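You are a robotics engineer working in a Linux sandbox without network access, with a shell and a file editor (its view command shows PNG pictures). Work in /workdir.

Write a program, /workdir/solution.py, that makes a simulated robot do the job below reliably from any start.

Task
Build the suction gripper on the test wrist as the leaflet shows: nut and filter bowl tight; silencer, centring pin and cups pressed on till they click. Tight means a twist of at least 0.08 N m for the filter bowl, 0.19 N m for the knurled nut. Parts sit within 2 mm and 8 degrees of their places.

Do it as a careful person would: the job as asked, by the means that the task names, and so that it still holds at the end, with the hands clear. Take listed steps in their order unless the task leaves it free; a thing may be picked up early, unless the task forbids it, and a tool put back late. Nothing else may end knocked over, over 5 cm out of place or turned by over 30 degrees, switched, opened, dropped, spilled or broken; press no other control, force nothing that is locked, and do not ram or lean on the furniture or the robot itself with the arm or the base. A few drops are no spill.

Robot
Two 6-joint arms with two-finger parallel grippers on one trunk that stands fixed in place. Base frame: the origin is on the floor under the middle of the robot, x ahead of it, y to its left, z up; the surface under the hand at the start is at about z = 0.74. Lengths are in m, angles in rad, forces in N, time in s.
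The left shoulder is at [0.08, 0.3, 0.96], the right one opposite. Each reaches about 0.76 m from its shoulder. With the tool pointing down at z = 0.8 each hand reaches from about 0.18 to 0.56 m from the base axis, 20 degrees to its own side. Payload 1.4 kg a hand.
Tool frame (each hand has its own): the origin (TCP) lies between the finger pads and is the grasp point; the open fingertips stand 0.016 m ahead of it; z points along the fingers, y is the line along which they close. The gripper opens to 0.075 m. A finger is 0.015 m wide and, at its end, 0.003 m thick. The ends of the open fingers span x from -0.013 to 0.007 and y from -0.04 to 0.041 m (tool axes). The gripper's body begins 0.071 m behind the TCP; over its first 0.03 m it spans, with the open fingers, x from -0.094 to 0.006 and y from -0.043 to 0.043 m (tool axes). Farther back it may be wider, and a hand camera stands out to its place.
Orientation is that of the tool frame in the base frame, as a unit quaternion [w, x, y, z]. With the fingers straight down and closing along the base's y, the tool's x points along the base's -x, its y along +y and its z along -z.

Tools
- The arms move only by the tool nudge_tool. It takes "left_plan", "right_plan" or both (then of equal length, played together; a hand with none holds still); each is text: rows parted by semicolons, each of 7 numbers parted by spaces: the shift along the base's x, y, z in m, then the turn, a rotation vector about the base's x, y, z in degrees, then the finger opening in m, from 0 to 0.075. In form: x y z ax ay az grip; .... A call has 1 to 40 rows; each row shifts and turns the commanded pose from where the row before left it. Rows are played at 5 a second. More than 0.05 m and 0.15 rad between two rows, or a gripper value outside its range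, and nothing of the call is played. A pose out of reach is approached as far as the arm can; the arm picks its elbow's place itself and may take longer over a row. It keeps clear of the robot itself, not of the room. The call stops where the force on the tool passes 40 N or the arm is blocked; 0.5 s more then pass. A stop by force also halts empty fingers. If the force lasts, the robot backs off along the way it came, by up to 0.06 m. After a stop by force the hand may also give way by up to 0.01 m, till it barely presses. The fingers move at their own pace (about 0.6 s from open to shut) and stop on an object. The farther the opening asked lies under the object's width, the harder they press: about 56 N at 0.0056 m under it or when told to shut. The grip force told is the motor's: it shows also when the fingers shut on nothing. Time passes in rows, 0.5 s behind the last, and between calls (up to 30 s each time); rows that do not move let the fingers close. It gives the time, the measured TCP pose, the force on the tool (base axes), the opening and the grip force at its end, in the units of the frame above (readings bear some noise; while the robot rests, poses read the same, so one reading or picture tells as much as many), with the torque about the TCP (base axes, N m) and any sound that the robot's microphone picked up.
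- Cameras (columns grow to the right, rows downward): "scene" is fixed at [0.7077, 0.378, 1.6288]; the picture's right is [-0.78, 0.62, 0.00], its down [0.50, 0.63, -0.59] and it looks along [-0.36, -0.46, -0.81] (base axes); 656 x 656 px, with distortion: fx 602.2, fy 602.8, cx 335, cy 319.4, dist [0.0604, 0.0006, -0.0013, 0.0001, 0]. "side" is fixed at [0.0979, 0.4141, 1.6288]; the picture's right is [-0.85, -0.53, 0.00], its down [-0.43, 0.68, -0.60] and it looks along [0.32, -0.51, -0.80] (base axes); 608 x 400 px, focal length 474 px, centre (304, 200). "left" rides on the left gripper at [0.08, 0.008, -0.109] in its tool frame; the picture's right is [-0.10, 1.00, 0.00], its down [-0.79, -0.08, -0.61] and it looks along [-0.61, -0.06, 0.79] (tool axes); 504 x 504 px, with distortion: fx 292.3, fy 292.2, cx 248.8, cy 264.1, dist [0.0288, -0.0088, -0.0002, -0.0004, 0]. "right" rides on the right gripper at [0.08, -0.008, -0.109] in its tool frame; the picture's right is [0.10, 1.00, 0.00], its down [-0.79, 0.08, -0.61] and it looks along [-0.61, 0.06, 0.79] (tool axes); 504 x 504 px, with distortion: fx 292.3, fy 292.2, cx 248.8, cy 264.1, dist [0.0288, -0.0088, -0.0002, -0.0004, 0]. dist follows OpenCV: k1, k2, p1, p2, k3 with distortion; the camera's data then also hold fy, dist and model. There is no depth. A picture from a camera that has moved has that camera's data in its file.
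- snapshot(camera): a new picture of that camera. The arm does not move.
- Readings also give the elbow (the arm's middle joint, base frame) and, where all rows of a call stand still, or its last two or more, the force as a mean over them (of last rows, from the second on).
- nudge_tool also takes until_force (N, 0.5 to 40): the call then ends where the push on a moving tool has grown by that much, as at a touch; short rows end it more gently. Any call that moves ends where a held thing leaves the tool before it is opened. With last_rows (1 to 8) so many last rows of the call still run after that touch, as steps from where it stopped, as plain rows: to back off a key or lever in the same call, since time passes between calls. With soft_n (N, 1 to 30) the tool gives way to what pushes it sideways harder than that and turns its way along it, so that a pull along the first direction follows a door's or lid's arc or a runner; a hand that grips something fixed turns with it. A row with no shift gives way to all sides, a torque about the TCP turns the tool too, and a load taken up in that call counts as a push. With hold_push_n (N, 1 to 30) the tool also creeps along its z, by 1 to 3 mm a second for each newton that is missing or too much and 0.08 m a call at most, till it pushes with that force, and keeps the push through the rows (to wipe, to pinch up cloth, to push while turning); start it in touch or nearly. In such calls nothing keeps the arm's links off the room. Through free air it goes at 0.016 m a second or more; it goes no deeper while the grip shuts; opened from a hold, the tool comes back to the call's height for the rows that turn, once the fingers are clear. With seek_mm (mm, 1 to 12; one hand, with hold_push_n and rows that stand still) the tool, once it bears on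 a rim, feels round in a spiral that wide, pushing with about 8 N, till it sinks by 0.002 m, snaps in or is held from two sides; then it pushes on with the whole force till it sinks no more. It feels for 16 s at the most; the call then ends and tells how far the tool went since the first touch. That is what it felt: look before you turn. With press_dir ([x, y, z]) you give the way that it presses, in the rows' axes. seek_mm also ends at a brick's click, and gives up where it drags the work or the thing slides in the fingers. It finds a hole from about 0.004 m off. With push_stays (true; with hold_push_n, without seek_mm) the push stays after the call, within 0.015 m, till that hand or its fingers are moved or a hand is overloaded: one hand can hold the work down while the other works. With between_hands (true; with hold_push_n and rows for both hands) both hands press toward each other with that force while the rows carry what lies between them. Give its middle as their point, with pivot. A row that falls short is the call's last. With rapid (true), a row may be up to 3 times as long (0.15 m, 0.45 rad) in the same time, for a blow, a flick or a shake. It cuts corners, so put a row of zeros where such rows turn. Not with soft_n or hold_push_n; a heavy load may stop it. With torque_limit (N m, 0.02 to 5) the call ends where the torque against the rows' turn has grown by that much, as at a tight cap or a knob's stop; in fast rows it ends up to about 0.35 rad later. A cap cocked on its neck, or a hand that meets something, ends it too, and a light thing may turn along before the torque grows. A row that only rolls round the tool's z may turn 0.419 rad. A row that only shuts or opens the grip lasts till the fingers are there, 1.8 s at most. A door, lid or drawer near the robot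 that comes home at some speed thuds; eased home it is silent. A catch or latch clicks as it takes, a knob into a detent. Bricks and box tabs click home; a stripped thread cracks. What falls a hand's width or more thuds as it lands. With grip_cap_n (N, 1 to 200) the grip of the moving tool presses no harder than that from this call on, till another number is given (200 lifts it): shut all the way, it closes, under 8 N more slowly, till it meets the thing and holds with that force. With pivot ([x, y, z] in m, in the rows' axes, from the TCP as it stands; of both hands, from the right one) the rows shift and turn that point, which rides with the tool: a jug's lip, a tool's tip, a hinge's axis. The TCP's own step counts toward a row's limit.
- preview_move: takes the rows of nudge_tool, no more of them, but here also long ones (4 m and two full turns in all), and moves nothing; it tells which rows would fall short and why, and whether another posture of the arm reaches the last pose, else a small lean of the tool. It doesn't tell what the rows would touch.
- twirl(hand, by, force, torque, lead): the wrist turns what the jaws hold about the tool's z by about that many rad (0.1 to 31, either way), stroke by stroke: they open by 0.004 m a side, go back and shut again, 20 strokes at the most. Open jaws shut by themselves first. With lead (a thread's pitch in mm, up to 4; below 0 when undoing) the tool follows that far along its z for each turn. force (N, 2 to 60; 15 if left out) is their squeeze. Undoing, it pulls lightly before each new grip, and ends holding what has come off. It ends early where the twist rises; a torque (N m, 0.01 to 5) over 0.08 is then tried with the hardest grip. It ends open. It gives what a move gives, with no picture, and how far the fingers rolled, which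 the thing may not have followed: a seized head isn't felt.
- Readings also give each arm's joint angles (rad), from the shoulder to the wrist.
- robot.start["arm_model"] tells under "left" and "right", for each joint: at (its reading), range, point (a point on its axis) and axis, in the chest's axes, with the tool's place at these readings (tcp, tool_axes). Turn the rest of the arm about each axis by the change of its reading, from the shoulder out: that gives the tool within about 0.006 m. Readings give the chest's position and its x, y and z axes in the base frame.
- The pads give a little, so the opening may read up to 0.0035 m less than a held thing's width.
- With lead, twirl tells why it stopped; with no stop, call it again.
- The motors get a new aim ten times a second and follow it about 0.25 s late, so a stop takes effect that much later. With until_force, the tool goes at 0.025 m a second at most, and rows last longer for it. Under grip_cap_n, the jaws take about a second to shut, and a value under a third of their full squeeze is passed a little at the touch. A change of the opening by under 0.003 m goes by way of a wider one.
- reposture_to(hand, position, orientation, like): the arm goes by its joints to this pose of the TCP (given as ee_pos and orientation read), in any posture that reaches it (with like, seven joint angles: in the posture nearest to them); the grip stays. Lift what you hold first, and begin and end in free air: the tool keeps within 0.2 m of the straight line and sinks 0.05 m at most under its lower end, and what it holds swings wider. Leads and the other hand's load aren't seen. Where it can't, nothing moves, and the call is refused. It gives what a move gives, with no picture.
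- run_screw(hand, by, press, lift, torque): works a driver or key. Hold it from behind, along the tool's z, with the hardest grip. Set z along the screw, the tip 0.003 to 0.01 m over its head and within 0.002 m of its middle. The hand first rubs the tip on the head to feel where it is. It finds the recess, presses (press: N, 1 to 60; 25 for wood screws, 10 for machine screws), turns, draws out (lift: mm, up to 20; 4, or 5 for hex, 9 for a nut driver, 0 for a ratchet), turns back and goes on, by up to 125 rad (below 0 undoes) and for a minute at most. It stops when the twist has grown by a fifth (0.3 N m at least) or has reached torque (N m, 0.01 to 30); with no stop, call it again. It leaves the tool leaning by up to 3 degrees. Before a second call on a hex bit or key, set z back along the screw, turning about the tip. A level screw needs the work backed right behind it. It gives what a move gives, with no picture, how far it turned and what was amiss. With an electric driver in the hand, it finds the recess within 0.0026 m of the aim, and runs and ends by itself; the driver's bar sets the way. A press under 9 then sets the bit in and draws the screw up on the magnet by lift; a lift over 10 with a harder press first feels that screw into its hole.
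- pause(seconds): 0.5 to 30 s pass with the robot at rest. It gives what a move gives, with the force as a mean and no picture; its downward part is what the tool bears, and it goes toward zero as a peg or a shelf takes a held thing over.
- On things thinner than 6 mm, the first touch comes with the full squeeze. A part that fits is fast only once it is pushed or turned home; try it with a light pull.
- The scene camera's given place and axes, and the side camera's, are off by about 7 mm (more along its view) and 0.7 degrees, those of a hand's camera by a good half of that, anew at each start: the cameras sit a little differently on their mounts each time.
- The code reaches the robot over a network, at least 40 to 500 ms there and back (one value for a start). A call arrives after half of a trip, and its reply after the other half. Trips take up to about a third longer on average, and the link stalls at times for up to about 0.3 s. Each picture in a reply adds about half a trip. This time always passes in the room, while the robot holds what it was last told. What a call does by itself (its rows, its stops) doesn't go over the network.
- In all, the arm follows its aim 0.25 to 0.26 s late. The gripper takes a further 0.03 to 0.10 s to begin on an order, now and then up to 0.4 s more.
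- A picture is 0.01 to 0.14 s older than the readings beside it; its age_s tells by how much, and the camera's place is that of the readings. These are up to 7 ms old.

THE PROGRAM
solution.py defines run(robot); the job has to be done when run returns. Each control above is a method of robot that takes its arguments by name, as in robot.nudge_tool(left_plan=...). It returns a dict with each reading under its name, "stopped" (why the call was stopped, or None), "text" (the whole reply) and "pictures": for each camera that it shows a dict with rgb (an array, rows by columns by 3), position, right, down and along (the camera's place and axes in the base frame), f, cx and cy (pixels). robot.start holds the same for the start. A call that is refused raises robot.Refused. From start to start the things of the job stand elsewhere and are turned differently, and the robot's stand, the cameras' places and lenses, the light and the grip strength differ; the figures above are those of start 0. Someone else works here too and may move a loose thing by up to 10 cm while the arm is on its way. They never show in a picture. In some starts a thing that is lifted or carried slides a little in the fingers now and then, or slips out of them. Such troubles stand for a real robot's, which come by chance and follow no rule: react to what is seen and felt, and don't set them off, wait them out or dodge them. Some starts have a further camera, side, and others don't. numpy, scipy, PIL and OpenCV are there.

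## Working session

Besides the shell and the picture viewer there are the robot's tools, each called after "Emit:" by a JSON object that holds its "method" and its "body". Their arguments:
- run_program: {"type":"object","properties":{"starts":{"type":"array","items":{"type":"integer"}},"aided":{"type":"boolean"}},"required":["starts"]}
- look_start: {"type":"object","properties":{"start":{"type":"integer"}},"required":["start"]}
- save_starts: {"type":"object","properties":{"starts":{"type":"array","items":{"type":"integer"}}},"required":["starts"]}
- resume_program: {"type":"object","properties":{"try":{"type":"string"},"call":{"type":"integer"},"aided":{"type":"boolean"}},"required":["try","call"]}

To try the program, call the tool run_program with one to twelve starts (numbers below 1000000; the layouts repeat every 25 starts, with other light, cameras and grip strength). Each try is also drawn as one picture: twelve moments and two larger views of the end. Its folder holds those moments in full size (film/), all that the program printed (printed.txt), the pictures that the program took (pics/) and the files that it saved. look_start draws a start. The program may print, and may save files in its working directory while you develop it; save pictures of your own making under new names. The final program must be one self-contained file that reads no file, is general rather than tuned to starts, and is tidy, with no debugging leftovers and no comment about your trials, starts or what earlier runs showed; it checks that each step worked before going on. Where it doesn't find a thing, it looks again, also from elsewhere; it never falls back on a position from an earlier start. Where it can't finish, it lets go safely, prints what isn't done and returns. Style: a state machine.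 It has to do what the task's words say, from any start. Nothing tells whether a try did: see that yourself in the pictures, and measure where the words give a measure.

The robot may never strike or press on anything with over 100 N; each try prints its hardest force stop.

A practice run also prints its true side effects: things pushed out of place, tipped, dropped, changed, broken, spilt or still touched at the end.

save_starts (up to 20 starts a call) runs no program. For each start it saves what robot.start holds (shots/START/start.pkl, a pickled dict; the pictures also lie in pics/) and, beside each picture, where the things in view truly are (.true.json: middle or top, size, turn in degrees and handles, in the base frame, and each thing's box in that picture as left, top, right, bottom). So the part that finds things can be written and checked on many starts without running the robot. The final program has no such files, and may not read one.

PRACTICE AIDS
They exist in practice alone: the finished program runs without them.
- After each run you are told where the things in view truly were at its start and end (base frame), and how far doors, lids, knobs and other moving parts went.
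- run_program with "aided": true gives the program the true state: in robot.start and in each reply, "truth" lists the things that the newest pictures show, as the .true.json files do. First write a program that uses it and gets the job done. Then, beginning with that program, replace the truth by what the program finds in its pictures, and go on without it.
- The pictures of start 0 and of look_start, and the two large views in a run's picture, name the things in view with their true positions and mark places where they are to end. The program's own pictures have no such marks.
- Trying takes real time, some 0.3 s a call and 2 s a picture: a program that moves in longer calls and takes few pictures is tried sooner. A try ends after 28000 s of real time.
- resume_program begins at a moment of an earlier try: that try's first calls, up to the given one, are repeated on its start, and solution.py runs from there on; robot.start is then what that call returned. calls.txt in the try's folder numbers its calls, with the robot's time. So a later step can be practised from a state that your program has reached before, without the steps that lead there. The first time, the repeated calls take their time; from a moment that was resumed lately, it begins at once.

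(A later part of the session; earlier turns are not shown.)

Emit:
{"method": "run_program", "body": {"starts": [307,332,301,318,320,305,308,314,317,319,321,323], "aided": false}}

```text
start 307: the program ran to its end; ended at 1868 s after 1089 calls; force stops 0; side effects: none; picture: runs/037_start307/film.png
truly, at the start (base frame, m): coupling middle [0.38, -0.118, 0.749], turned 165.0 degrees; ejector body middle [0.433, 0.181, 0.762], turned -138.0 degrees; nozzle cartridge middle [0.476, -0.403, 0.755], turned -29.0 degrees; filter element middle [0.625, -0.018, 0.75], turned 73.0 degrees; manifold middle [0.297, 0.231, 0.746], turned 49.0 degrees; keeper plate middle [0.569, 0.156, 0.744], turned 0.0 degrees; cup stem middle [0.523, -0.118, 0.751], turned 11.0 degrees; cup stem middle [0.327, -0.256, 0.762], turned -69.0 degrees; cup stem middle [0.586, -0.355, 0.762], turned -91.0 degrees; cup stem middle [0.645, -0.102, 0.762], turned -39.0 degrees; silencer middle [0.321, -0.028, 0.754], turned -115.0 degrees; filter bowl middle [0.257, -0.342, 0.757], turned -87.0 degrees; knurled nut middle [0.319, 0.059, 0.751], turned -143.0 degrees; centring pin middle [0.375, -0.249, 0.752], turned -21.0 degrees; suction cup middle [0.287, 0.143, 0.751], turned 149.0 degrees; suction cup middle [0.315, -0.21, 0.751], turned 60.0 degrees
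truly, at the end (base frame, m): coupling middle [0.493, -0.053, 0.804], turned -91.0 degrees; ejector body middle [0.493, -0.053, 0.829], turned -91.0 degrees; filter element middle [0.494, 0.003, 0.845], turned 73.0 degrees; manifold middle [0.493, -0.053, 0.835], turned -91.0 degrees; keeper plate middle [0.493, -0.053, 0.848], turned -91.0 degrees; cup stem middle [0.519, -0.028, 0.853], turned 123.0 degrees; cup stem middle [0.467, -0.078, 0.853], turned -57.0 degrees; cup stem middle [0.468, -0.027, 0.853], turned -57.0 degrees; cup stem middle [0.518, -0.079, 0.853], turned -57.0 degrees; silencer middle [0.492, -0.109, 0.843], turned -149.0 degrees; filter bowl middle [0.494, 0.003, 0.846], turned 5.0 degrees; knurled nut middle [0.493, -0.053, 0.863], turned 33.0 degrees; centring pin middle [0.493, -0.053, 0.889], turned 7.0 degrees; suction cup middle [0.518, -0.079, 0.878], turned 57.0 degrees; suction cup middle [0.467, -0.078, 0.878], turned 47.0 degrees; suction cup middle [0.468, -0.027, 0.878], turned -87.0 degrees
The suction gripper is built.

start 332: the program ran to its end; ended at 2092 s after 1100 calls; force stops 0; side effects: none; picture: runs/037_start332/film.png
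truly, at the start (base frame, m): coupling middle [0.38, -0.118, 0.749], turned 165.0 degrees; ejector body middle [0.433, 0.181, 0.762], turned -138.0 degrees; nozzle cartridge middle [0.476, -0.403, 0.755], turned -29.0 degrees; filter element middle [0.625, -0.018, 0.75], turned 73.0 degrees; manifold middle [0.297, 0.231, 0.746], turned 49.0 degrees; keeper plate middle [0.569, 0.156, 0.744], turned 0.0 degrees; cup stem middle [0.523, -0.118, 0.751], turned 11.0 degrees; cup stem middle [0.327, -0.256, 0.762], turned -69.0 degrees; cup stem middle [0.586, -0.355, 0.762], turned -91.0 degrees; cup stem middle [0.645, -0.102, 0.762], turned -39.0 degrees; silencer middle [0.321, -0.028, 0.754], turned -115.0 degrees; filter bowl middle [0.257, -0.342, 0.757], turned -87.0 degrees; knurled nut middle [0.319, 0.059, 0.751], turned -143.0 degrees; centring pin middle [0.375, -0.249, 0.752], turned -21.0 degrees; suction cup middle [0.287, 0.143, 0.751], turned 149.0 degrees; suction cup middle [0.315, -0.21, 0.751], turned 60.0 degrees
truly, at the end (base frame, m): coupling middle [0.493, -0.053, 0.804], turned -91.0 degrees; ejector body middle [0.493, -0.053, 0.829], turned -91.0 degrees; filter element middle [0.494, 0.003, 0.845], turned 73.0 degrees; manifold middle [0.493, -0.053, 0.835], turned -90.0 degrees; keeper plate middle [0.493, -0.053, 0.848], turned -89.0 degrees; cup stem middle [0.519, -0.078, 0.853], turned 124.0 degrees; cup stem middle [0.468, -0.028, 0.853], turned -55.0 degrees; cup stem middle [0.468, -0.079, 0.853], turned -56.0 degrees; cup stem middle [0.518, -0.027, 0.853], turned -33.0 degrees; silencer middle [0.492, -0.109, 0.843], turned -151.0 degrees; filter bowl middle [0.494, 0.003, 0.846], turned 17.0 degrees; knurled nut middle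 [0.493, -0.053, 0.863], turned 46.0 degrees; centring pin middle [0.493, -0.053, 0.889], turned -21.0 degrees; suction cup middle [0.518, -0.027, 0.878], turned 83.0 degrees; suction cup middle [0.519, -0.078, 0.878], turned -9.0 degrees; suction cup middle [0.468, -0.028, 0.878], turned -63.0 degrees
Setback: the filter element has shifted in the fingers.
The suction gripper is built.

start 301: the program ran to its end; ended at 1680 s after 940 calls; force stops 0; side effects: none; picture: runs/037_start301/film.png
truly, at the start (base frame, m): coupling middle [0.312, -0.195, 0.749], turned 180.0 degrees; ejector body middle [0.54, -0.04, 0.762], turned 9.0 degrees; nozzle cartridge middle [0.623, -0.51, 0.755], turned 47.0 degrees; filter element middle [0.375, -0.264, 0.75], turned 100.0 degrees; manifold middle [0.378, 0.006, 0.746], turned -112.0 degrees; keeper plate middle [0.556, -0.15, 0.744], turned -70.0 degrees; cup stem middle [0.589, -0.324, 0.762], turned -99.0 degrees; cup stem middle [0.269, -0.333, 0.762], turned -139.0 degrees; cup stem middle [0.604, -0.563, 0.762], turned -57.0 degrees; cup stem middle [0.559, -0.366, 0.747], turned 142.0 degrees; silencer middle [0.28, -0.404, 0.754], turned 102.0 degrees; filter bowl middle [0.283, -0.539, 0.757], turned 123.0 degrees; knurled nut middle [0.458, -0.2, 0.751], turned -171.0 degrees; centring pin middle [0.434, -0.548, 0.752], turned -23.0 degrees; suction cup middle [0.4, -0.22, 0.751], turned -5.0 degrees; suction cup middle [0.441, -0.489, 0.751], turned -76.0 degrees
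truly, at the end (base frame, m): coupling middle [0.493, -0.303, 0.804], turned -91.0 degrees; ejector body middle [0.493, -0.303, 0.829], turned -91.0 degrees; nozzle cartridge middle [0.492, -0.359, 0.83], turned 55.0 degrees; filter element middle [0.494, -0.247, 0.845], turned 100.0 degrees; manifold middle [0.493, -0.303, 0.835], turned -92.0 degrees; keeper plate middle [0.493, -0.303, 0.849], turned 88.0 degrees; cup stem middle [0.519, -0.279, 0.854], turned -137.0 degrees; cup stem middle [0.517, -0.329, 0.854], turned -67.0 degrees; cup stem middle [0.466, -0.328, 0.853], turned -22.0 degrees; cup stem middle [0.468, -0.277, 0.854], turned 34.0 degrees; silencer middle [0.492, -0.359, 0.843], turned 165.0 degrees; filter bowl middle [0.494, -0.247, 0.846], turned -176.0 degrees; knurled nut middle [0.493, -0.303, 0.864], turned -43.0 degrees; centring pin middle [0.493, -0.303, 0.889], turned 7.0 degrees; suction cup middle [0.468, -0.277, 0.878], turned -83.0 degrees; suction cup middle [0.519, -0.279, 0.878], turned -43.0 degrees
Setback: stopped in row 11 (right hand): the held thing left the tool; the commanded pose is now the measured one.
The suction gripper is built.

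start 318: the program ran to its end; ended at 1638 s after 978 calls; force stops 0; side effects: none; picture: runs/037_start318/film.png
truly, at the start (base frame, m): coupling middle [0.273, -0.106, 0.749], turned -100.0 degrees; ejector body middle [0.427, 0.178, 0.762], turned 76.0 degrees; nozzle cartridge middle [0.361, -0.206, 0.755], turned 0.0 degrees; filter element middle [0.386, -0.271, 0.75], turned 4.0 degrees; manifold middle [0.391, -0.109, 0.746], turned 35.0 degrees; keeper plate middle [0.489, 0.35, 0.744], turned 133.0 degrees; cup stem middle [0.523, -0.283, 0.766], turned 60.0 degrees; cup stem middle [0.608, 0.016, 0.762], turned -47.0 degrees; cup stem middle [0.525, 0.141, 0.762], turned -53.0 degrees; cup stem middle [0.611, -0.208, 0.762], turned 109.0 degrees; silencer middle [0.322, 0.056, 0.754], turned -13.0 degrees; filter bowl middle [0.622, -0.053, 0.757], turned -68.0 degrees; knurled nut middle [0.262, 0.378, 0.751], turned 134.0 degrees; centring pin middle [0.42, -0.233, 0.752], turned 113.0 degrees; suction cup middle [0.611, -0.133, 0.751], turned 17.0 degrees; suction cup middle [0.612, 0.06, 0.751], turned 5.0 degrees
truly, at the end (base frame, m): coupling middle [0.493, 0.047, 0.804], turned -91.0 degrees; ejector body middle [0.493, 0.047, 0.829], turned -91.0 degrees; nozzle cartridge middle [0.492, -0.009, 0.83], turned 10.0 degrees; filter element middle [0.494, 0.103, 0.845], turned 39.0 degrees; manifold middle [0.493, 0.047, 0.835], turned 90.0 degrees; keeper plate middle [0.493, 0.047, 0.848], turned 90.0 degrees; cup stem middle [0.467, 0.073, 0.854], turned 101.0 degrees; cup stem middle [0.518, 0.072, 0.853], turned -34.0 degrees; cup stem middle [0.518, 0.021, 0.853], turned -112.0 degrees; cup stem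 middle [0.467, 0.022, 0.853], turned 126.0 degrees; silencer middle [0.492, -0.009, 0.843], turned 14.0 degrees; filter bowl middle [0.494, 0.103, 0.846], turned -65.0 degrees; knurled nut middle [0.493, 0.047, 0.863], turned -56.0 degrees; centring pin middle [0.493, 0.047, 0.889], turned 129.0 degrees; suction cup middle [0.468, 0.073, 0.878], turned 74.0 degrees; suction cup middle [0.518, 0.021, 0.878], turned 0.0 degrees
The suction gripper is built.

start 320: the program ran to its end; ended at 1786 s after 1080 calls; force stops 0; side effects: none; picture: runs/037_start320/film.png
truly, at the start (base frame, m): coupling middle [0.564, 0.282, 0.749], turned 100.0 degrees; ejector body middle [0.377, 0.225, 0.762], turned -95.0 degrees; nozzle cartridge middle [0.34, -0.02, 0.755], turned -55.0 degrees; filter element middle [0.321, 0.122, 0.75], turned -78.0 degrees; manifold middle [0.504, 0.178, 0.746], turned -22.0 degrees; keeper plate middle [0.466, 0.312, 0.744], turned -97.0 degrees; cup stem middle [0.526, -0.324, 0.766], turned -6.0 degrees; cup stem middle [0.444, -0.234, 0.762], turned -171.0 degrees; cup stem middle [0.42, 0.118, 0.762], turned -37.0 degrees; cup stem middle [0.485, 0.101, 0.762], turned 98.0 degrees; silencer middle [0.377, -0.2, 0.754], turned 32.0 degrees; filter bowl middle [0.626, -0.291, 0.757], turned 161.0 degrees; knurled nut middle [0.414, -0.129, 0.751], turned 46.0 degrees; centring pin middle [0.323, -0.278, 0.752], turned 138.0 degrees; suction cup middle [0.262, -0.112, 0.751], turned 103.0 degrees; suction cup middle [0.27, 0.029, 0.751], turned -172.0 degrees
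truly, at the end (base frame, m): coupling middle [0.493, -0.003, 0.804], turned -91.0 degrees; ejector body middle [0.493, -0.003, 0.829], turned -90.0 degrees; nozzle cartridge middle [0.493, -0.059, 0.83], turned -78.0 degrees; filter element middle [0.493, 0.053, 0.845], turned -56.0 degrees; manifold middle [0.493, -0.003, 0.835], turned -89.0 degrees; keeper plate middle [0.493, -0.003, 0.848], turned -179.0 degrees; cup stem middle [0.468, -0.029, 0.853], turned -145.0 degrees; cup stem middle [0.518, 0.023, 0.853], turned -55.0 degrees; cup stem middle [0.519, -0.028, 0.853], turned -33.0 degrees; silencer middle [0.493, -0.059, 0.843], turned 46.0 degrees; filter bowl middle [0.493, 0.053, 0.846], turned -152.0 degrees; knurled nut middle [0.493, -0.003, 0.863], turned -54.0 degrees; centring pin middle [0.493, -0.003, 0.889], turned 142.0 degrees; suction cup middle [0.518, 0.023, 0.878], turned 85.0 degrees; suction cup middle [0.519, -0.028, 0.878], turned 94.0 degrees; suction cup middle [0.467, 0.022, 0.878], turned -29.0 degrees
The suction gripper is built.

start 305: the program ran to its end; ended at 1590 s after 935 calls; force stops 0; side effects: none; picture: runs/037_start305/film.png
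truly, at the start (base frame, m): coupling middle [0.364, -0.048, 0.749], turned -38.0 degrees; ejector body middle [0.511, 0.057, 0.762], turned -9.0 degrees; nozzle cartridge middle [0.278, -0.395, 0.755], turned 49.0 degrees; filter element middle [0.356, -0.442, 0.75], turned -75.0 degrees; manifold middle [0.29, 0.089, 0.746], turned 90.0 degrees; keeper plate middle [0.553, 0.158, 0.744], turned -143.0 degrees; cup stem middle [0.553, -0.018, 0.762], turned 102.0 degrees; cup stem middle [0.381, -0.296, 0.762], turned 73.0 degrees; cup stem middle [0.607, -0.132, 0.762], turned 52.0 degrees; cup stem middle [0.549, -0.305, 0.762], turned -147.0 degrees; silencer middle [0.259, -0.134, 0.754], turned 142.0 degrees; filter bowl middle [0.605, -0.219, 0.757], turned 118.0 degrees; knurled nut middle [0.393, 0.11, 0.751], turned 109.0 degrees; centring pin middle [0.338, -0.232, 0.752], turned -16.0 degrees; suction cup middle [0.381, -0.208, 0.751], turned 113.0 degrees; suction cup middle [0.389, -0.152, 0.751], turned -38.0 degrees
truly, at the end (base frame, m): coupling middle [0.493, -0.103, 0.804], turned -91.0 degrees; ejector body middle [0.493, -0.103, 0.829], turned -91.0 degrees; nozzle cartridge middle [0.492, -0.159, 0.83], turned 123.0 degrees; manifold middle [0.493, -0.103, 0.835], turned 87.0 degrees; keeper plate middle [0.493, -0.103, 0.848], turned 177.0 degrees; cup stem middle [0.469, -0.076, 0.853], turned 121.0 degrees; cup stem middle [0.466, -0.127, 0.853], turned 88.0 degrees; cup stem middle [0.517, -0.129, 0.853], turned 31.0 degrees; cup stem middle [0.519, -0.079, 0.853], turned -127.0 degrees; silencer middle [0.492, -0.159, 0.843], turned 84.0 degrees; filter bowl middle [0.494, -0.047, 0.846], turned 130.0 degrees; knurled nut middle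 [0.493, -0.103, 0.863], turned -21.0 degrees; centring pin middle [0.493, -0.103, 0.889], turned 10.0 degrees; suction cup middle [0.466, -0.127, 0.878], turned 113.0 degrees; suction cup middle [0.517, -0.13, 0.878], turned -75.0 degrees; suction cup middle [0.52, -0.079, 0.878], turned -62.0 degrees
Setback: stopped in row 7 (right hand): the held thing left the tool; the commanded pose is now the measured one.
Setback: the cup stem has shifted in the fingers.
The suction gripper is built.

start 308: the program ran to its end; ended at 314 s after 204 calls; force stops 0; side effects: none; picture: runs/037_start308/film.png
truly, at the start (base frame, m): coupling middle [0.295, 0.145, 0.749], turned -125.0 degrees; ejector body middle [0.467, 0.1, 0.762], turned -53.0 degrees; nozzle cartridge middle [0.286, -0.441, 0.755], turned 179.0 degrees; filter element middle [0.581, -0.439, 0.75], turned 134.0 degrees; manifold middle [0.345, 0.032, 0.746], turned 177.0 degrees; keeper plate middle [0.313, -0.069, 0.744], turned -154.0 degrees; cup stem middle [0.402, -0.462, 0.762], turned 55.0 degrees; cup stem middle [0.315, -0.373, 0.762], turned -11.0 degrees; cup stem middle [0.337, -0.247, 0.762], turned -1.0 degrees; cup stem middle [0.581, -0.271, 0.762], turned -14.0 degrees; silencer middle [0.39, -0.035, 0.754], turned 153.0 degrees; filter bowl middle [0.49, -0.09, 0.757], turned -165.0 degrees; knurled nut middle [0.456, -0.345, 0.751], turned -52.0 degrees; centring pin middle [0.264, -0.251, 0.752], turned 87.0 degrees; suction cup middle [0.344, -0.157, 0.751], turned -137.0 degrees; suction cup middle [0.263, -0.183, 0.751], turned -45.0 degrees
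truly, at the end (base frame, m): coupling middle [0.493, -0.203, 0.805], turned -90.0 degrees; ejector body middle [0.58, 0.038, 0.762], turned -90.0 degrees; nozzle cartridge middle [0.286, -0.441, 0.755], turned 179.0 degrees; filter element middle [0.581, -0.439, 0.75], turned 134.0 degrees; manifold middle [0.345, 0.032, 0.746], turned 177.0 degrees; keeper plate middle [0.313, -0.069, 0.744], turned -154.0 degrees; cup stem middle [0.402, -0.462, 0.762], turned 55.0 degrees; cup stem middle [0.315, -0.373, 0.762], turned -11.0 degrees; cup stem middle [0.337, -0.247, 0.762], turned -1.0 degrees; cup stem middle [0.581, -0.271, 0.762], turned -14.0 degrees; silencer middle [0.39, -0.035, 0.754], turned 153.0 degrees; filter bowl middle [0.49, -0.09, 0.757], turned -165.0 degrees; knurled nut middle [0.456, -0.345, 0.751], turned -52.0 degrees; centring pin middle [0.264, -0.251, 0.752], turned 87.0 degrees; suction cup middle [0.344, -0.157, 0.751], turned -137.0 degrees; suction cup middle [0.263, -0.183, 0.751], turned -45.0 degrees
Setback: the ejector body isn't where it was.
Setback: the hand doesn't get down to the ejector body.
Setback: the hand doesn't get down to the ejector body.
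Setback: the hand doesn't get down to the ejector body.
Setback: the hand doesn't get down to the ejector body.
Setback: the hand doesn't get down to the ejector body.
Setback: the hand doesn't get down to the ejector body.
Giving up: the ejector body can't be reached.
Not done: ejector body, filter element, nozzle cartridge, filter bowl, silencer, manifold, cup stem, cup stem, cup stem, cup stem, keeper plate, knurled nut, centring pin, suction cup, suction cup, suction cup, suction cup

start 314: the program ran to its end; ended at 1813 s after 1056 calls; force stops 0; side effects: none; picture: runs/037_start314/film.png
truly, at the start (base frame, m): coupling middle [0.347, -0.044, 0.749], turned 96.0 degrees; ejector body middle [0.461, -0.13, 0.762], turned 177.0 degrees; nozzle cartridge middle [0.34, -0.347, 0.755], turned -39.0 degrees; filter element middle [0.352, -0.167, 0.75], turned -14.0 degrees; manifold middle [0.289, 0.111, 0.746], turned 35.0 degrees; keeper plate middle [0.451, 0.16, 0.744], turned 52.0 degrees; cup stem middle [0.332, -0.215, 0.762], turned 105.0 degrees; cup stem middle [0.514, 0.051, 0.762], turned -74.0 degrees; cup stem middle [0.593, -0.105, 0.762], turned 143.0 degrees; cup stem middle [0.601, -0.027, 0.762], turned -110.0 degrees; silencer middle [0.549, 0.102, 0.754], turned 56.0 degrees; filter bowl middle [0.45, -0.2, 0.757], turned 172.0 degrees; knurled nut middle [0.567, 0.21, 0.751], turned -75.0 degrees; centring pin middle [0.414, -0.328, 0.752], turned -155.0 degrees; suction cup middle [0.281, -0.296, 0.751], turned -43.0 degrees; suction cup middle [0.613, -0.39, 0.751], turned 158.0 degrees
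truly, at the end (base frame, m): coupling middle [0.493, -0.053, 0.804], turned -92.0 degrees; ejector body middle [0.493, -0.053, 0.829], turned -91.0 degrees; nozzle cartridge middle [0.492, -0.109, 0.83], turned 10.0 degrees; filter element middle [0.494, 0.003, 0.845], turned -13.0 degrees; manifold middle [0.493, -0.053, 0.835], turned -93.0 degrees; keeper plate middle [0.493, -0.053, 0.848], turned -3.0 degrees; cup stem middle [0.469, -0.026, 0.853], turned 99.0 degrees; cup stem middle [0.517, -0.079, 0.853], turned 144.0 degrees; cup stem middle [0.52, -0.028, 0.853], turned 143.0 degrees; cup stem middle [0.466, -0.077, 0.853], turned -104.0 degrees; silencer middle [0.492, -0.109, 0.843], turned 14.0 degrees; filter bowl middle [0.495, 0.003, 0.846], turned -178.0 degrees; knurled nut middle [0.493, -0.053, 0.863], turned 101.0 degrees; centring pin middle [0.493, -0.053, 0.889], turned -123.0 degrees; suction cup middle [0.517, -0.079, 0.878], turned -115.0 degrees; suction cup middle [0.469, -0.026, 0.878], turned 141.0 degrees
Setback: stopped in row 7 (left hand): the held thing left the tool; the commanded pose is now the measured one.
Setback: stopped in row 11 (left hand): the held thing left the tool; the commanded pose is now the measured one.
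Setback: the hand doesn't get down to the knurled nut.
Setback: stopped in row 9 (left hand): the held thing left the tool; the commanded pose is now the measured one.
The suction gripper is built.

start 317: the program ran to its end; ended at 1507 s after 880 calls; force stops 0; side effects: none; picture: runs/037_start317/film.png
truly, at the start (base frame, m): coupling middle [0.315, 0.222, 0.749], turned -20.0 degrees; ejector body middle [0.477, 0.134, 0.762], turned -153.0 degrees; nozzle cartridge middle [0.33, -0.247, 0.755], turned -167.0 degrees; filter element middle [0.252, -0.013, 0.75], turned 148.0 degrees; manifold middle [0.391, 0.022, 0.746], turned 170.0 degrees; keeper plate middle [0.456, 0.274, 0.744], turned 175.0 degrees; cup stem middle [0.443, -0.309, 0.762], turned 166.0 degrees; cup stem middle [0.381, -0.186, 0.762], turned -144.0 degrees; cup stem middle [0.463, -0.163, 0.762], turned -88.0 degrees; cup stem middle [0.304, -0.31, 0.762], turned -39.0 degrees; silencer middle [0.458, -0.208, 0.754], turned 19.0 degrees; filter bowl middle [0.618, -0.14, 0.757], turned 6.0 degrees; knurled nut middle [0.598, 0.066, 0.751], turned 179.0 degrees; centring pin middle [0.656, -0.281, 0.752], turned -34.0 degrees; suction cup middle [0.328, -0.172, 0.751], turned 85.0 degrees; suction cup middle [0.287, -0.255, 0.751], turned -12.0 degrees
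truly, at the end (base frame, m): coupling middle [0.493, -0.003, 0.804], turned -91.0 degrees; ejector body middle [0.493, -0.003, 0.829], turned -91.0 degrees; nozzle cartridge middle [0.492, -0.059, 0.83], turned -169.0 degrees; filter element middle [0.494, 0.053, 0.845], turned 168.0 degrees; manifold middle [0.493, -0.003, 0.835], turned 90.0 degrees; keeper plate middle [0.493, -0.003, 0.848], turned -180.0 degrees; cup stem middle [0.468, -0.028, 0.853], turned -169.0 degrees; cup stem middle [0.468, 0.023, 0.853], turned -124.0 degrees; cup stem middle [0.519, 0.023, 0.853], turned -56.0 degrees; cup stem middle [0.519, -0.028, 0.853], turned 34.0 degrees; silencer middle [0.492, -0.059, 0.843], turned 28.0 degrees; filter bowl middle [0.494, 0.053, 0.845], turned 27.0 degrees; knurled nut middle [0.493, -0.003, 0.863], turned 14.0 degrees; centring pin middle [0.493, -0.003, 0.889], turned -2.0 degrees; suction cup middle [0.519, -0.028, 0.878], turned 42.0 degrees; suction cup middle [0.519, 0.023, 0.878], turned -16.0 degrees
Setback: the filter element isn't where it was.
The suction gripper is built.

start 319: the program ran to its end; ended at 1221 s after 699 calls; force stops 0; side effects: none; picture: runs/037_start319/film.png
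truly, at the start (base frame, m): coupling middle [0.31, -0.098, 0.749], turned -30.0 degrees; ejector body middle [0.564, -0.159, 0.762], turned -143.0 degrees; nozzle cartridge middle [0.627, -0.344, 0.755], turned 32.0 degrees; filter element middle [0.439, -0.491, 0.75], turned 180.0 degrees; manifold middle [0.297, 0.038, 0.746], turned 63.0 degrees; keeper plate middle [0.487, -0.024, 0.744], turned 20.0 degrees; cup stem middle [0.372, -0.226, 0.762], turned -62.0 degrees; cup stem middle [0.573, -0.277, 0.762], turned -68.0 degrees; cup stem middle [0.621, -0.482, 0.762], turned -12.0 degrees; cup stem middle [0.426, -0.446, 0.762], turned 135.0 degrees; silencer middle [0.406, -0.154, 0.754], turned -72.0 degrees; filter bowl middle [0.604, -0.418, 0.757], turned -69.0 degrees; knurled nut middle [0.335, -0.354, 0.751], turned -76.0 degrees; centring pin middle [0.544, -0.571, 0.752], turned 128.0 degrees; suction cup middle [0.375, -0.444, 0.751], turned 75.0 degrees; suction cup middle [0.62, -0.54, 0.751], turned -172.0 degrees
truly, at the end (base frame, m): coupling middle [0.493, -0.303, 0.804], turned -91.0 degrees; ejector body middle [0.493, -0.303, 0.829], turned -91.0 degrees; nozzle cartridge middle [0.492, -0.359, 0.83], turned -6.0 degrees; filter element middle [0.494, -0.247, 0.845], turned -156.0 degrees; manifold middle [0.493, -0.303, 0.835], turned 88.0 degrees; keeper plate middle [0.493, -0.303, 0.848], turned -2.0 degrees; cup stem middle [0.517, -0.329, 0.853], turned -102.0 degrees; cup stem middle [0.469, -0.276, 0.853], turned -36.0 degrees; cup stem middle [0.467, -0.327, 0.853], turned -10.0 degrees; cup stem middle [0.519, -0.278, 0.853], turned -180.0 degrees; silencer middle [0.492, -0.359, 0.843], turned -92.0 degrees; filter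 bowl middle [0.494, -0.247, 0.846], turned -67.0 degrees; knurled nut middle [0.493, -0.303, 0.863], turned -161.0 degrees; centring pin middle [0.544, -0.571, 0.752], turned 128.0 degrees; suction cup middle [0.375, -0.444, 0.751], turned 75.0 degrees; suction cup middle [0.62, -0.54, 0.751], turned -172.0 degrees
Giving up: the centring pin can't be reached.
Not done: centring pin, suction cup, suction cup, suction cup, suction cup

start 321: the program ran to its end; ended at 1363 s after 817 calls; force stops 0; side effects: none; picture: runs/037_start321/film.png
truly, at the start (base frame, m): coupling middle [0.35, -0.099, 0.749], turned -78.0 degrees; ejector body middle [0.292, -0.194, 0.762], turned -175.0 degrees; nozzle cartridge middle [0.468, -0.31, 0.755], turned -53.0 degrees; filter element middle [0.54, -0.089, 0.75], turned -61.0 degrees; manifold middle [0.34, 0.089, 0.746], turned -45.0 degrees; keeper plate middle [0.541, -0.014, 0.744], turned 85.0 degrees; cup stem middle [0.37, -0.46, 0.762], turned -21.0 degrees; cup stem middle [0.269, -0.439, 0.762], turned -7.0 degrees; cup stem middle [0.594, -0.497, 0.762], turned 144.0 degrees; cup stem middle [0.258, -0.255, 0.762], turned -94.0 degrees; silencer middle [0.463, -0.47, 0.754], turned -6.0 degrees; filter bowl middle [0.61, -0.433, 0.757], turned -87.0 degrees; knurled nut middle [0.604, -0.133, 0.751], turned 109.0 degrees; centring pin middle [0.373, -0.363, 0.752], turned 77.0 degrees; suction cup middle [0.439, -0.11, 0.751], turned 70.0 degrees; suction cup middle [0.386, -0.272, 0.751], turned 33.0 degrees
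truly, at the end (base frame, m): coupling middle [0.493, -0.203, 0.804], turned -92.0 degrees; ejector body middle [0.493, -0.203, 0.829], turned -91.0 degrees; nozzle cartridge middle [0.492, -0.259, 0.83], turned 20.0 degrees; filter element middle [0.494, -0.147, 0.845], turned -50.0 degrees; manifold middle [0.493, -0.203, 0.835], turned -91.0 degrees; keeper plate middle [0.493, -0.203, 0.848], turned 89.0 degrees; cup stem middle [0.518, -0.229, 0.853], turned 36.0 degrees; cup stem middle [0.519, -0.178, 0.853], turned 78.0 degrees; cup stem middle [0.467, -0.228, 0.853], turned 168.0 degrees; cup stem middle [0.468, -0.177, 0.853], turned -125.0 degrees; silencer middle [0.492, -0.259, 0.843], turned 32.0 degrees; filter bowl middle [0.494, -0.147, 0.846], turned -67.0 degrees; knurled nut middle [0.493, -0.203, 0.863], turned 25.0 degrees; centring pin middle [0.493, -0.203, 0.889], turned 111.0 degrees; suction cup middle [0.468, -0.177, 0.878], turned 64.0 degrees; suction cup middle [0.518, -0.229, 0.878], turned 1.0 degrees
The suction gripper is built.

start 323: the program ran to its end; ended at 2110 s after 1075 calls; force stops 0; side effects: none; picture: runs/037_start323/film.png
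truly, at the start (base frame, m): coupling middle [0.307, 0.019, 0.749], turned -39.0 degrees; ejector body middle [0.403, 0.199, 0.762], turned 178.0 degrees; nozzle cartridge middle [0.493, -0.188, 0.755], turned -129.0 degrees; filter element middle [0.588, -0.207, 0.75], turned 145.0 degrees; manifold middle [0.387, 0.349, 0.746], turned -106.0 degrees; keeper plate middle [0.684, 0.258, 0.744], turned 53.0 degrees; cup stem middle [0.603, 0.06, 0.762], turned -151.0 degrees; cup stem middle [0.469, 0.137, 0.762], turned -103.0 degrees; cup stem middle [0.353, -0.287, 0.762], turned 99.0 degrees; cup stem middle [0.299, -0.285, 0.762], turned -56.0 degrees; silencer middle [0.616, -0.144, 0.754], turned 44.0 degrees; filter bowl middle [0.614, -0.016, 0.757], turned -106.0 degrees; knurled nut middle [0.374, -0.065, 0.751], turned -128.0 degrees; centring pin middle [0.457, -0.108, 0.752], turned -13.0 degrees; suction cup middle [0.582, -0.065, 0.751], turned 93.0 degrees; suction cup middle [0.414, -0.201, 0.751], turned -48.0 degrees
truly, at the end (base frame, m): coupling middle [0.493, -0.003, 0.804], turned -91.0 degrees; ejector body middle [0.493, -0.003, 0.829], turned -90.0 degrees; nozzle cartridge middle [0.493, -0.059, 0.83], turned -125.0 degrees; filter element middle [0.494, 0.053, 0.845], turned 169.0 degrees; manifold middle [0.493, -0.003, 0.835], turned -89.0 degrees; keeper plate middle [0.493, -0.003, 0.848], turned 90.0 degrees; cup stem middle [0.468, 0.023, 0.853], turned -124.0 degrees; cup stem middle [0.468, -0.028, 0.853], turned -123.0 degrees; cup stem middle [0.519, -0.028, 0.853], turned 124.0 degrees; cup stem middle [0.518, 0.023, 0.853], turned -56.0 degrees; silencer middle [0.493, -0.059, 0.843], turned 62.0 degrees; filter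 bowl middle [0.494, 0.053, 0.846], turned -123.0 degrees; knurled nut middle [0.493, -0.003, 0.863], turned 126.0 degrees; centring pin middle [0.493, -0.003, 0.889], turned -7.0 degrees; suction cup middle [0.468, -0.029, 0.878], turned 54.0 degrees; suction cup middle [0.468, 0.023, 0.878], turned -70.0 degrees
Setback: the hand doesn't get down to the cup stem.
Setback: the cup stem has shifted in the fingers.
Setback: the cup stem has shifted in the fingers.
Setback: stopped in row 13 (left hand): the held thing left the tool; the commanded pose is now the measured one.
The suction gripper is built.
```

```bash
cd /workdir; ls runs/037_start308 runs/037_start308/pics | head -30; ls runs/037_start308/pics | wc -l; sed -n 95,204p runs/037_start308/calls.txt | cut -c1-200
```

```text
runs/037_start308:
calls.txt
film
film.png
pics
printed.txt
solution.py

runs/037_start308/pics:
000_left.json
000_left.png
000_right.json
000_right.png
000_scene.json
000_scene.png
000_side.json
000_side.png
013_right.json
013_right.png
015_right.json
015_right.png
018_right.json
018_right.png
024_left.json
024_left.png
026_left.json
026_left.png
028_left.json
028_left.png
031_left.json
148
95 144.3 s snapshot
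96 146.3 s nudge_tool
97 146.5 s snapshot
98 147.8 s nudge_tool
99 149.5 s nudge_tool
100 151.5 s nudge_tool
101 151.7 s snapshot
102 155.6 s nudge_tool
103 155.7 s snapshot
104 157.9 s nudge_tool
105 158.1 s snapshot
106 159.9 s nudge_tool
107 161.9 s nudge_tool
108 162.0 s snapshot
109 166.3 s nudge_tool
110 166.4 s snapshot
111 168.8 s nudge_tool
112 168.9 s snapshot
113 170.7 s nudge_tool
114 170.8 s snapshot
115 172.2 s nudge_tool
116 173.3 s nudge_tool
117 175.3 s nudge_tool
118 175.4 s snapshot
119 179.6 s nudge_tool
120 180.7 s pause
121 181.5 s reposture_to
122 185.2 s nudge_tool
123 185.3 s snapshot
124 187.2 s nudge_tool
125 187.3 s snapshot
126 189.2 s nudge_tool
127 189.4 s snapshot
128 190.8 s nudge_tool
129 191.8 s nudge_tool
130 193.9 s nudge_tool
131 194.0 s snapshot
132 197.4 s nudge_tool
133 197.5 s snapshot
134 199.6 s nudge_tool
135 199.7 s snapshot
136 202.2 s nudge_tool
137 202.3 s snapshot
138 203.8 s nudge_tool
139 204.8 s nudge_tool
140 206.9 s nudge_tool
141 207.0 s snapshot
142 212.7 s nudge_tool
143 213.8 s pause
144 214.7 s reposture_to
145 219.6 s nudge_tool
146 219.7 s snapshot
147 221.2 s nudge_tool
148 223.2 s nudge_tool
149 225.8 s nudge_tool
150 225.9 s snapshot
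151 230.2 s nudge_tool
152 231.3 s pause
153 232.1 s reposture_to
154 236.2 s nudge_tool
155 236.3 s snapshot
156 239.9 s nudge_tool
157 240.0 s snapshot
158 242.1 s nudge_tool
159 242.2 s snapshot
160 245.9 s nudge_tool
161 246.0 s snapshot
162 247.7 s nudge_tool
163 249.8 s nudge_tool
164 251.3 s nudge_tool
165 251.4 s snapshot
166 253.4 s nudge_tool
167 253.5 s snapshot
168 257.1 s nudge_tool
169 257.2 s snapshot
170 258.9 s nudge_tool
171 260.9 s nudge_tool
172 262.4 s nudge_tool
173 262.5 s snapshot
174 264.6 s nudge_tool
175 264.7 s snapshot
176 268.6 s nudge_tool
177 268.7 s snapshot
178 270.3 s nudge_tool
179 272.4 s nudge_tool
180 274.7 s nudge_tool
181 274.9 s snapshot
182 276.9 s nudge_tool
183 277.0 s snapshot
184 280.7 s nudge_tool
185 280.8 s snapshot
186 282.5 s nudge_tool
187 284.6 s nudge_tool
188 286.9 s nudge_tool
189 287.0 s snapshot
190 289.0 s nudge_tool
191 289.1 s snapshot
192 292.7 s nudge_tool
193 292.8 s snapshot
194 294.7 s nudge_tool
195 296.7 s nudge_tool
196 299.0 s nudge_tool
197 299.1 s snapshot
198 301.1 s nudge_tool
199 301.3 s snapshot
200 304.9 s nudge_tool
201 305.1 s snapshot
202 306.7 s nudge_tool
203 308.8 s nudge_tool
204 314.1 s nudge_tool
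```

View /workdir/runs/037_start308/film.png

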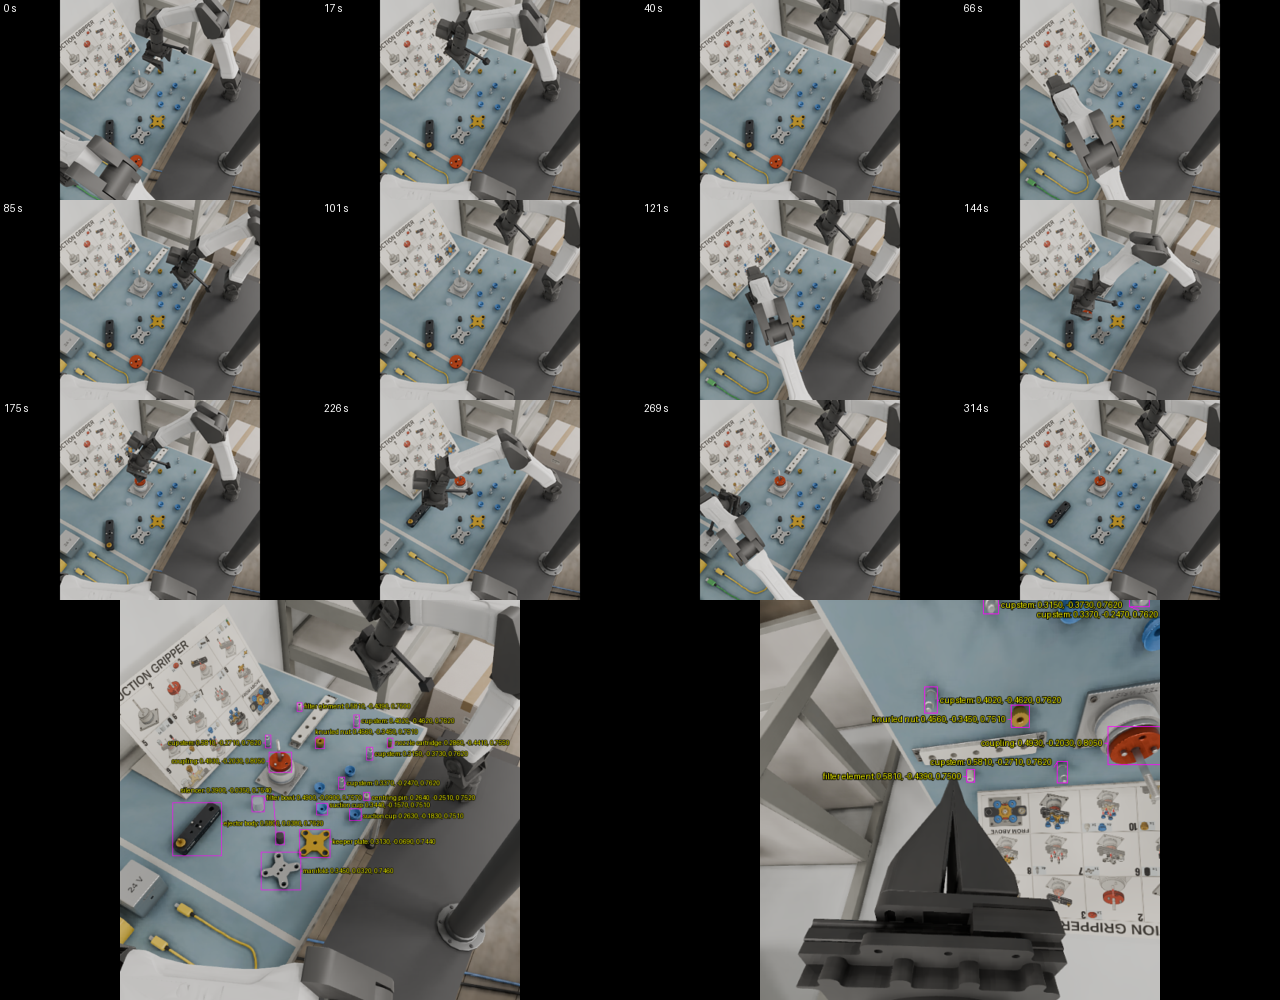

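View /workdir/runs/037_start319/film.png

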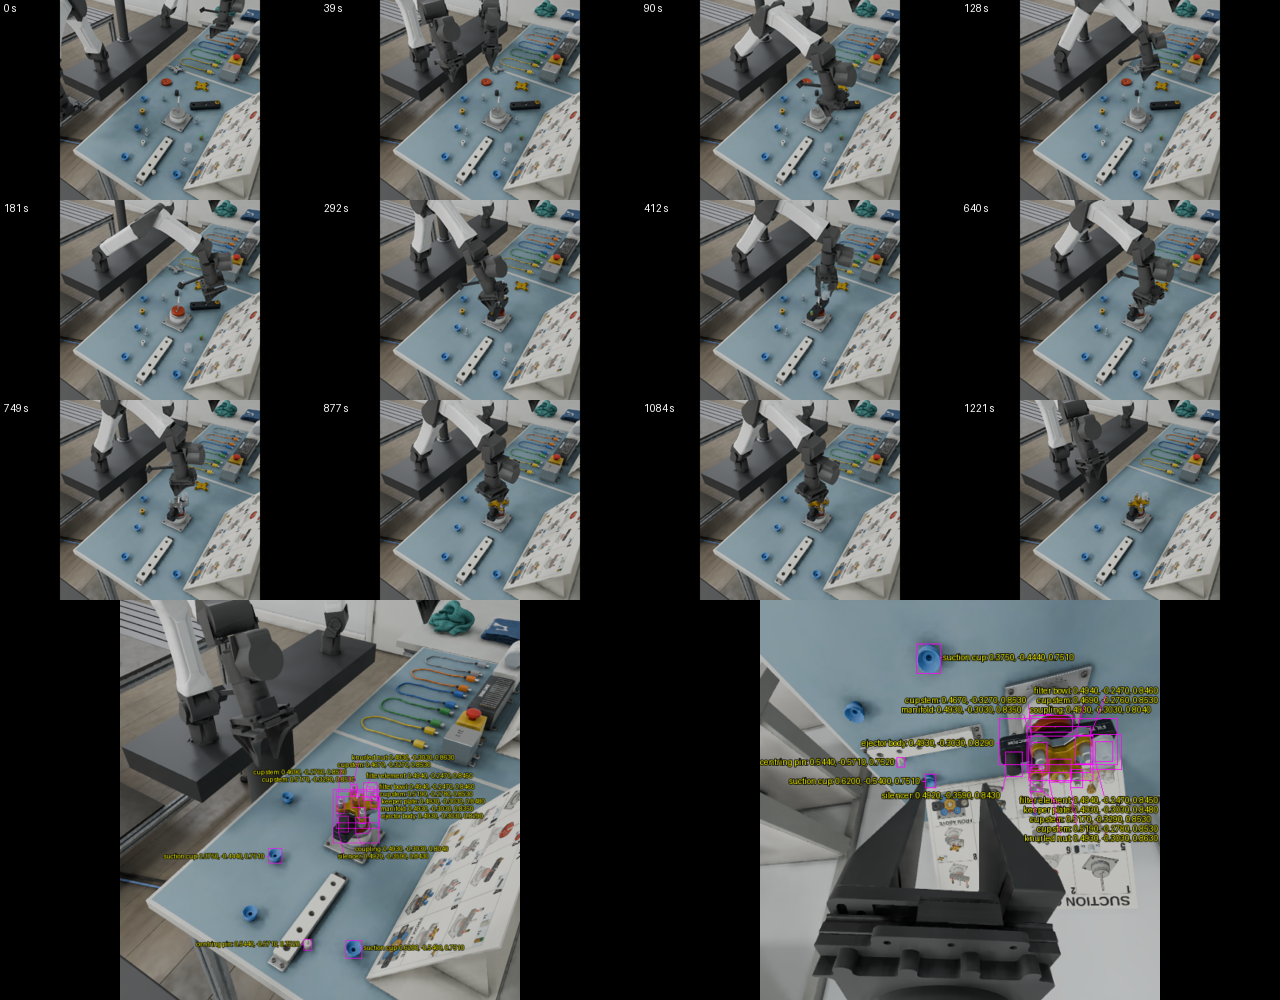

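```bash
cd /workdir; sed -n 1,100p src/70_plan.py; cat dev/picreplay.py; cat /tmp/p1.py
```

```text
# ---------------------------------------------------------------- planning grasps and ways

PAD = np.array([-1.0, 0.0, 10.0]) * MM
TIPS = np.c_[[FINGER_FAR[0], FINGER_NEAR[0]], [0, 0], [FINGER_Z[0]] * 2] * MM
OVERHANGS = np.array([(-0.102, 0, -0.053, 1), (0.11, 0, -0.097, 1)])
TIP_CLEARANCE = 1.5 * MM
FINGER_GAPS = ((7 * MM, 0.0), (4 * MM, 1.0))
RELEASE_GAP = 3 * MM
HOVER = 0.04
SIGHT = unit(np.array([-0.3, 0.0, 1.0]))
SNAG_REACH = np.r_[0.025, 0.025, 0.2, [14 * DEG] * 3]
LYING_SWAY = 25 * DEG
RELAY_COST, EASY, FAR_FROM_DONE = 0.3, 2.0, 12.0


def grasp_frame(yaw, tilt, height):
    """The tool in a part's frame. With the part upright, the lowest corner of the fingers is at height."""
    axes = rotation(UP * yaw) @ rotation((0, -tilt, 0)) @ DOWNWARD
    return frame(UP * (height - ((TIPS - PAD) @ axes.T)[:, 2].min()) - axes @ PAD, axes)


class Obstacles:
    """What the hand and its load must keep clear of, as things stand now. Things not yet seen may be unseen high.
    Snags are tool poses at which something has gone wrong."""

    def __init__(self, world, wrist, without=(), unseen=0.0, further=(), snags=()):
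        self.table, self.snags = world.table.pose[2, 3] + unseen, snags
        self.bodies = [(body.shape, body.pose) for body in world.things()
                       if body not in without and not isinstance(body.parent, Hand)] + list(further)
        self.middles = np.array([apply(pose, shape.middle) for shape, pose in self.bodies]).reshape(-1, 3)
        self.sizes = np.array([shape.size for shape, _ in self.bodies])
        self.tops = [apply(pose, shape.corners)[:, 2].max() for shape, pose in self.bodies]
        self.wrist = wrist.pose[:3, 3] if wrist else None

    def room(self, points):
        """Distance of points from the neighbouring station."""
        if self.wrist is None:
            return 1.0
        _, y, z = (points - self.wrist).T
        return np.maximum(0.45 - y, z - 0.08).min()

    def gap(self, shape, pose, enough=0.02, floor=0.0):
        """Distance of the shape at this pose from the nearest obstacle. For fingertips the table is lower by floor."""
        corners = apply(pose, shape.corners)
        lowest = corners[:, 2].min()
        height = (corners[:, 2] + floor * (shape.corners[:, 2] > -0.02)).min() - self.table
        gap = min(enough, height, self.room(corners))
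        back = inverse(pose)
        near = shape.distance(apply(back, self.middles)) - self.sizes if self.bodies else []
        for (other, place), top, distance in zip(self.bodies, self.tops, near):
            if distance < gap and lowest - top < gap:
                gap = min(gap, shape.distance(apply(back @ place, other.skin)).min(),
                          other.distance(apply(inverse(place), corners)).min())
        return gap


def way_gap(arm, obstacles, first, last, opening):
    """The least distance from obstacles along a straight joint move; it may be as near as at either end."""
    ends = arm.chain.pose(np.array([first, last]))
    count = int(np.linalg.norm(base_step(*ends) * (1, 1, 1, 0.13, 0.13, 0.13)) / 0.014) + 3
    path = np.linspace(first, last, count)
    gaps = np.minimum(arm.chain.trunk_gap(path) + 0.012, 0.03)
    for k, pose in enumerate(arm.hand.poses_at(path)):
        gaps[k] = obstacles.gap(hand_shape(round(opening / MM)), pose, gaps[k])
        if arm.load:
            gaps[k] = obstacles.gap(arm.load.kind.shape, pose @ arm.load.local, gaps[k])
    return gaps


def find_way(arm, obstacles, goal, opening):
    """Joint stations that lead to the goal clear of everything, by as short a detour as will do."""
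    def detours(joints):
        pose = arm.chain.pose(joints)
        inward = unit((arm.chain.root - pose[:3, 3]) * (1, 1, 0))
        found = [(0.0, joints)]
        for lift, pull in itertools.product((0.03, 0.06, 0.1, 0.14, 0.19, 0.24), (0, 0.025, 0.06, 0.12, 0.2)):
            station, room = arm.chain.solve(shifted(pose, UP * lift + inward * pull))
            if room > JOINT_ROOM:
                found.append((lift + 0.7 * pull, station))
        return found

    @functools.lru_cache(None)
    def shortfall(first, last):
        gaps = way_gap(arm, obstacles, np.array(first), np.array(last), opening)
        wanted = np.full(len(gaps), 0.022)
        ramp = 0.002 * np.arange(len(gaps)) - 0.002
        if first == here:
            wanted = np.minimum(wanted, gaps[0] + ramp)
        if last == there:
            wanted = np.minimum(wanted, gaps[-1] + ramp[::-1])
        return max(0.0, (wanted - gaps).max())

    here, there = tuple(arm.joints), tuple(goal)
    pairs = sorted(itertools.product(detours(arm.joints), detours(goal)), key=lambda pair: pair[0][0] + pair[1][0])
    best = (np.inf, None)
    for (_, first), (_, second) in pairs:
        stations = list(dict.fromkeys([here, tuple(first), tuple(second), there]))
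        legs = list(zip(stations, stations[1:]))
        worst = 0.0
        for leg in legs[:1] + legs[:0:-1]:
"""survey replay from a try's saved pictures alone"""
exec(open('/workdir/core.py').read())
import glob,os
def pics(run):
    out=[]
    for f in sorted(glob.glob(f'/workdir/runs/{run}/pics/*.png'),key=lambda f:int(os.path.basename(f).split('_')[0])):
        n,cam=os.path.basename(f)[:-4].split('_')
        if cam in ('left','right'): out.append((int(n),cam,f))
    return out
def data(f): return dict(json.load(open(f[:-3]+'json')),rgb=cv2.imread(f)[...,::-1].copy())
class PR:
    class Refused(Exception): pass
    def __init__(s,run):
        s.start=pickle.load(open('/workdir/shots/%s/start.pkl'%run.split('start')[1],'rb'))
    def pause(s,**k): return s.start
    reposture_to=pause
    def snapshot(s,camera): return dict(pictures={camera:data(s.f)})
def step(c,cam,f,opening=0.0,search=True):
    arm=c.arms[cam=='right']; c.robot.f=f; c.arm=arm; arm.opening=opening; arm.hand.shape=hand_shape(opening/MM,camera=False); c.look(arm,search=search); return arm
exec(open('/workdir/dev/picreplay.py').read())
run='034_start207'; c=Job(PR(run)); X=np.array([.523,-.118,.751])
ds=lambda pose:'%s lean %d az %d'%(((apply(pose,STEM.shape.middle)-X)*1e3).round(),lean_of(pose)/DEG,np.degrees(np.arctan2(pose[1,2],pose[0,2])))
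_F=Find.__init__
def F(s,search,t,pose):
    _F(s,search,t,pose)
    if s.kind is STEM and s.merit>.3 and np.linalg.norm(s.pose[:2,3]-X[:2])<.04: print('     find %.2f'%s.merit,ds(shifted(s.pose,UP*TABLE)))
Find.__init__=F
for n,cam,f in pics(run):
    if n==0: continue
    if n>210: break
    if n>=93: c.toppled.add(STEM)
    near=[b for b in c.loose() if np.linalg.norm(b.pose[:3,3]-X)<.035]
    for b in near: b.fit=None
    step(c,cam,f,.026 if n==119 else 0)
    for b in set(near+[b for b in c.loose() if np.linalg.norm(b.pose[:3,3]-X)<.035]):
        print(n,b.kind.name,b.known,b.sure,b.hits,ds(b.pose),'%.2f %.2f %d %d'%(b.fit.support,b.fit.weakest,b.fit.count,b.fit.surprise) if b.fit and b in near else '')
```

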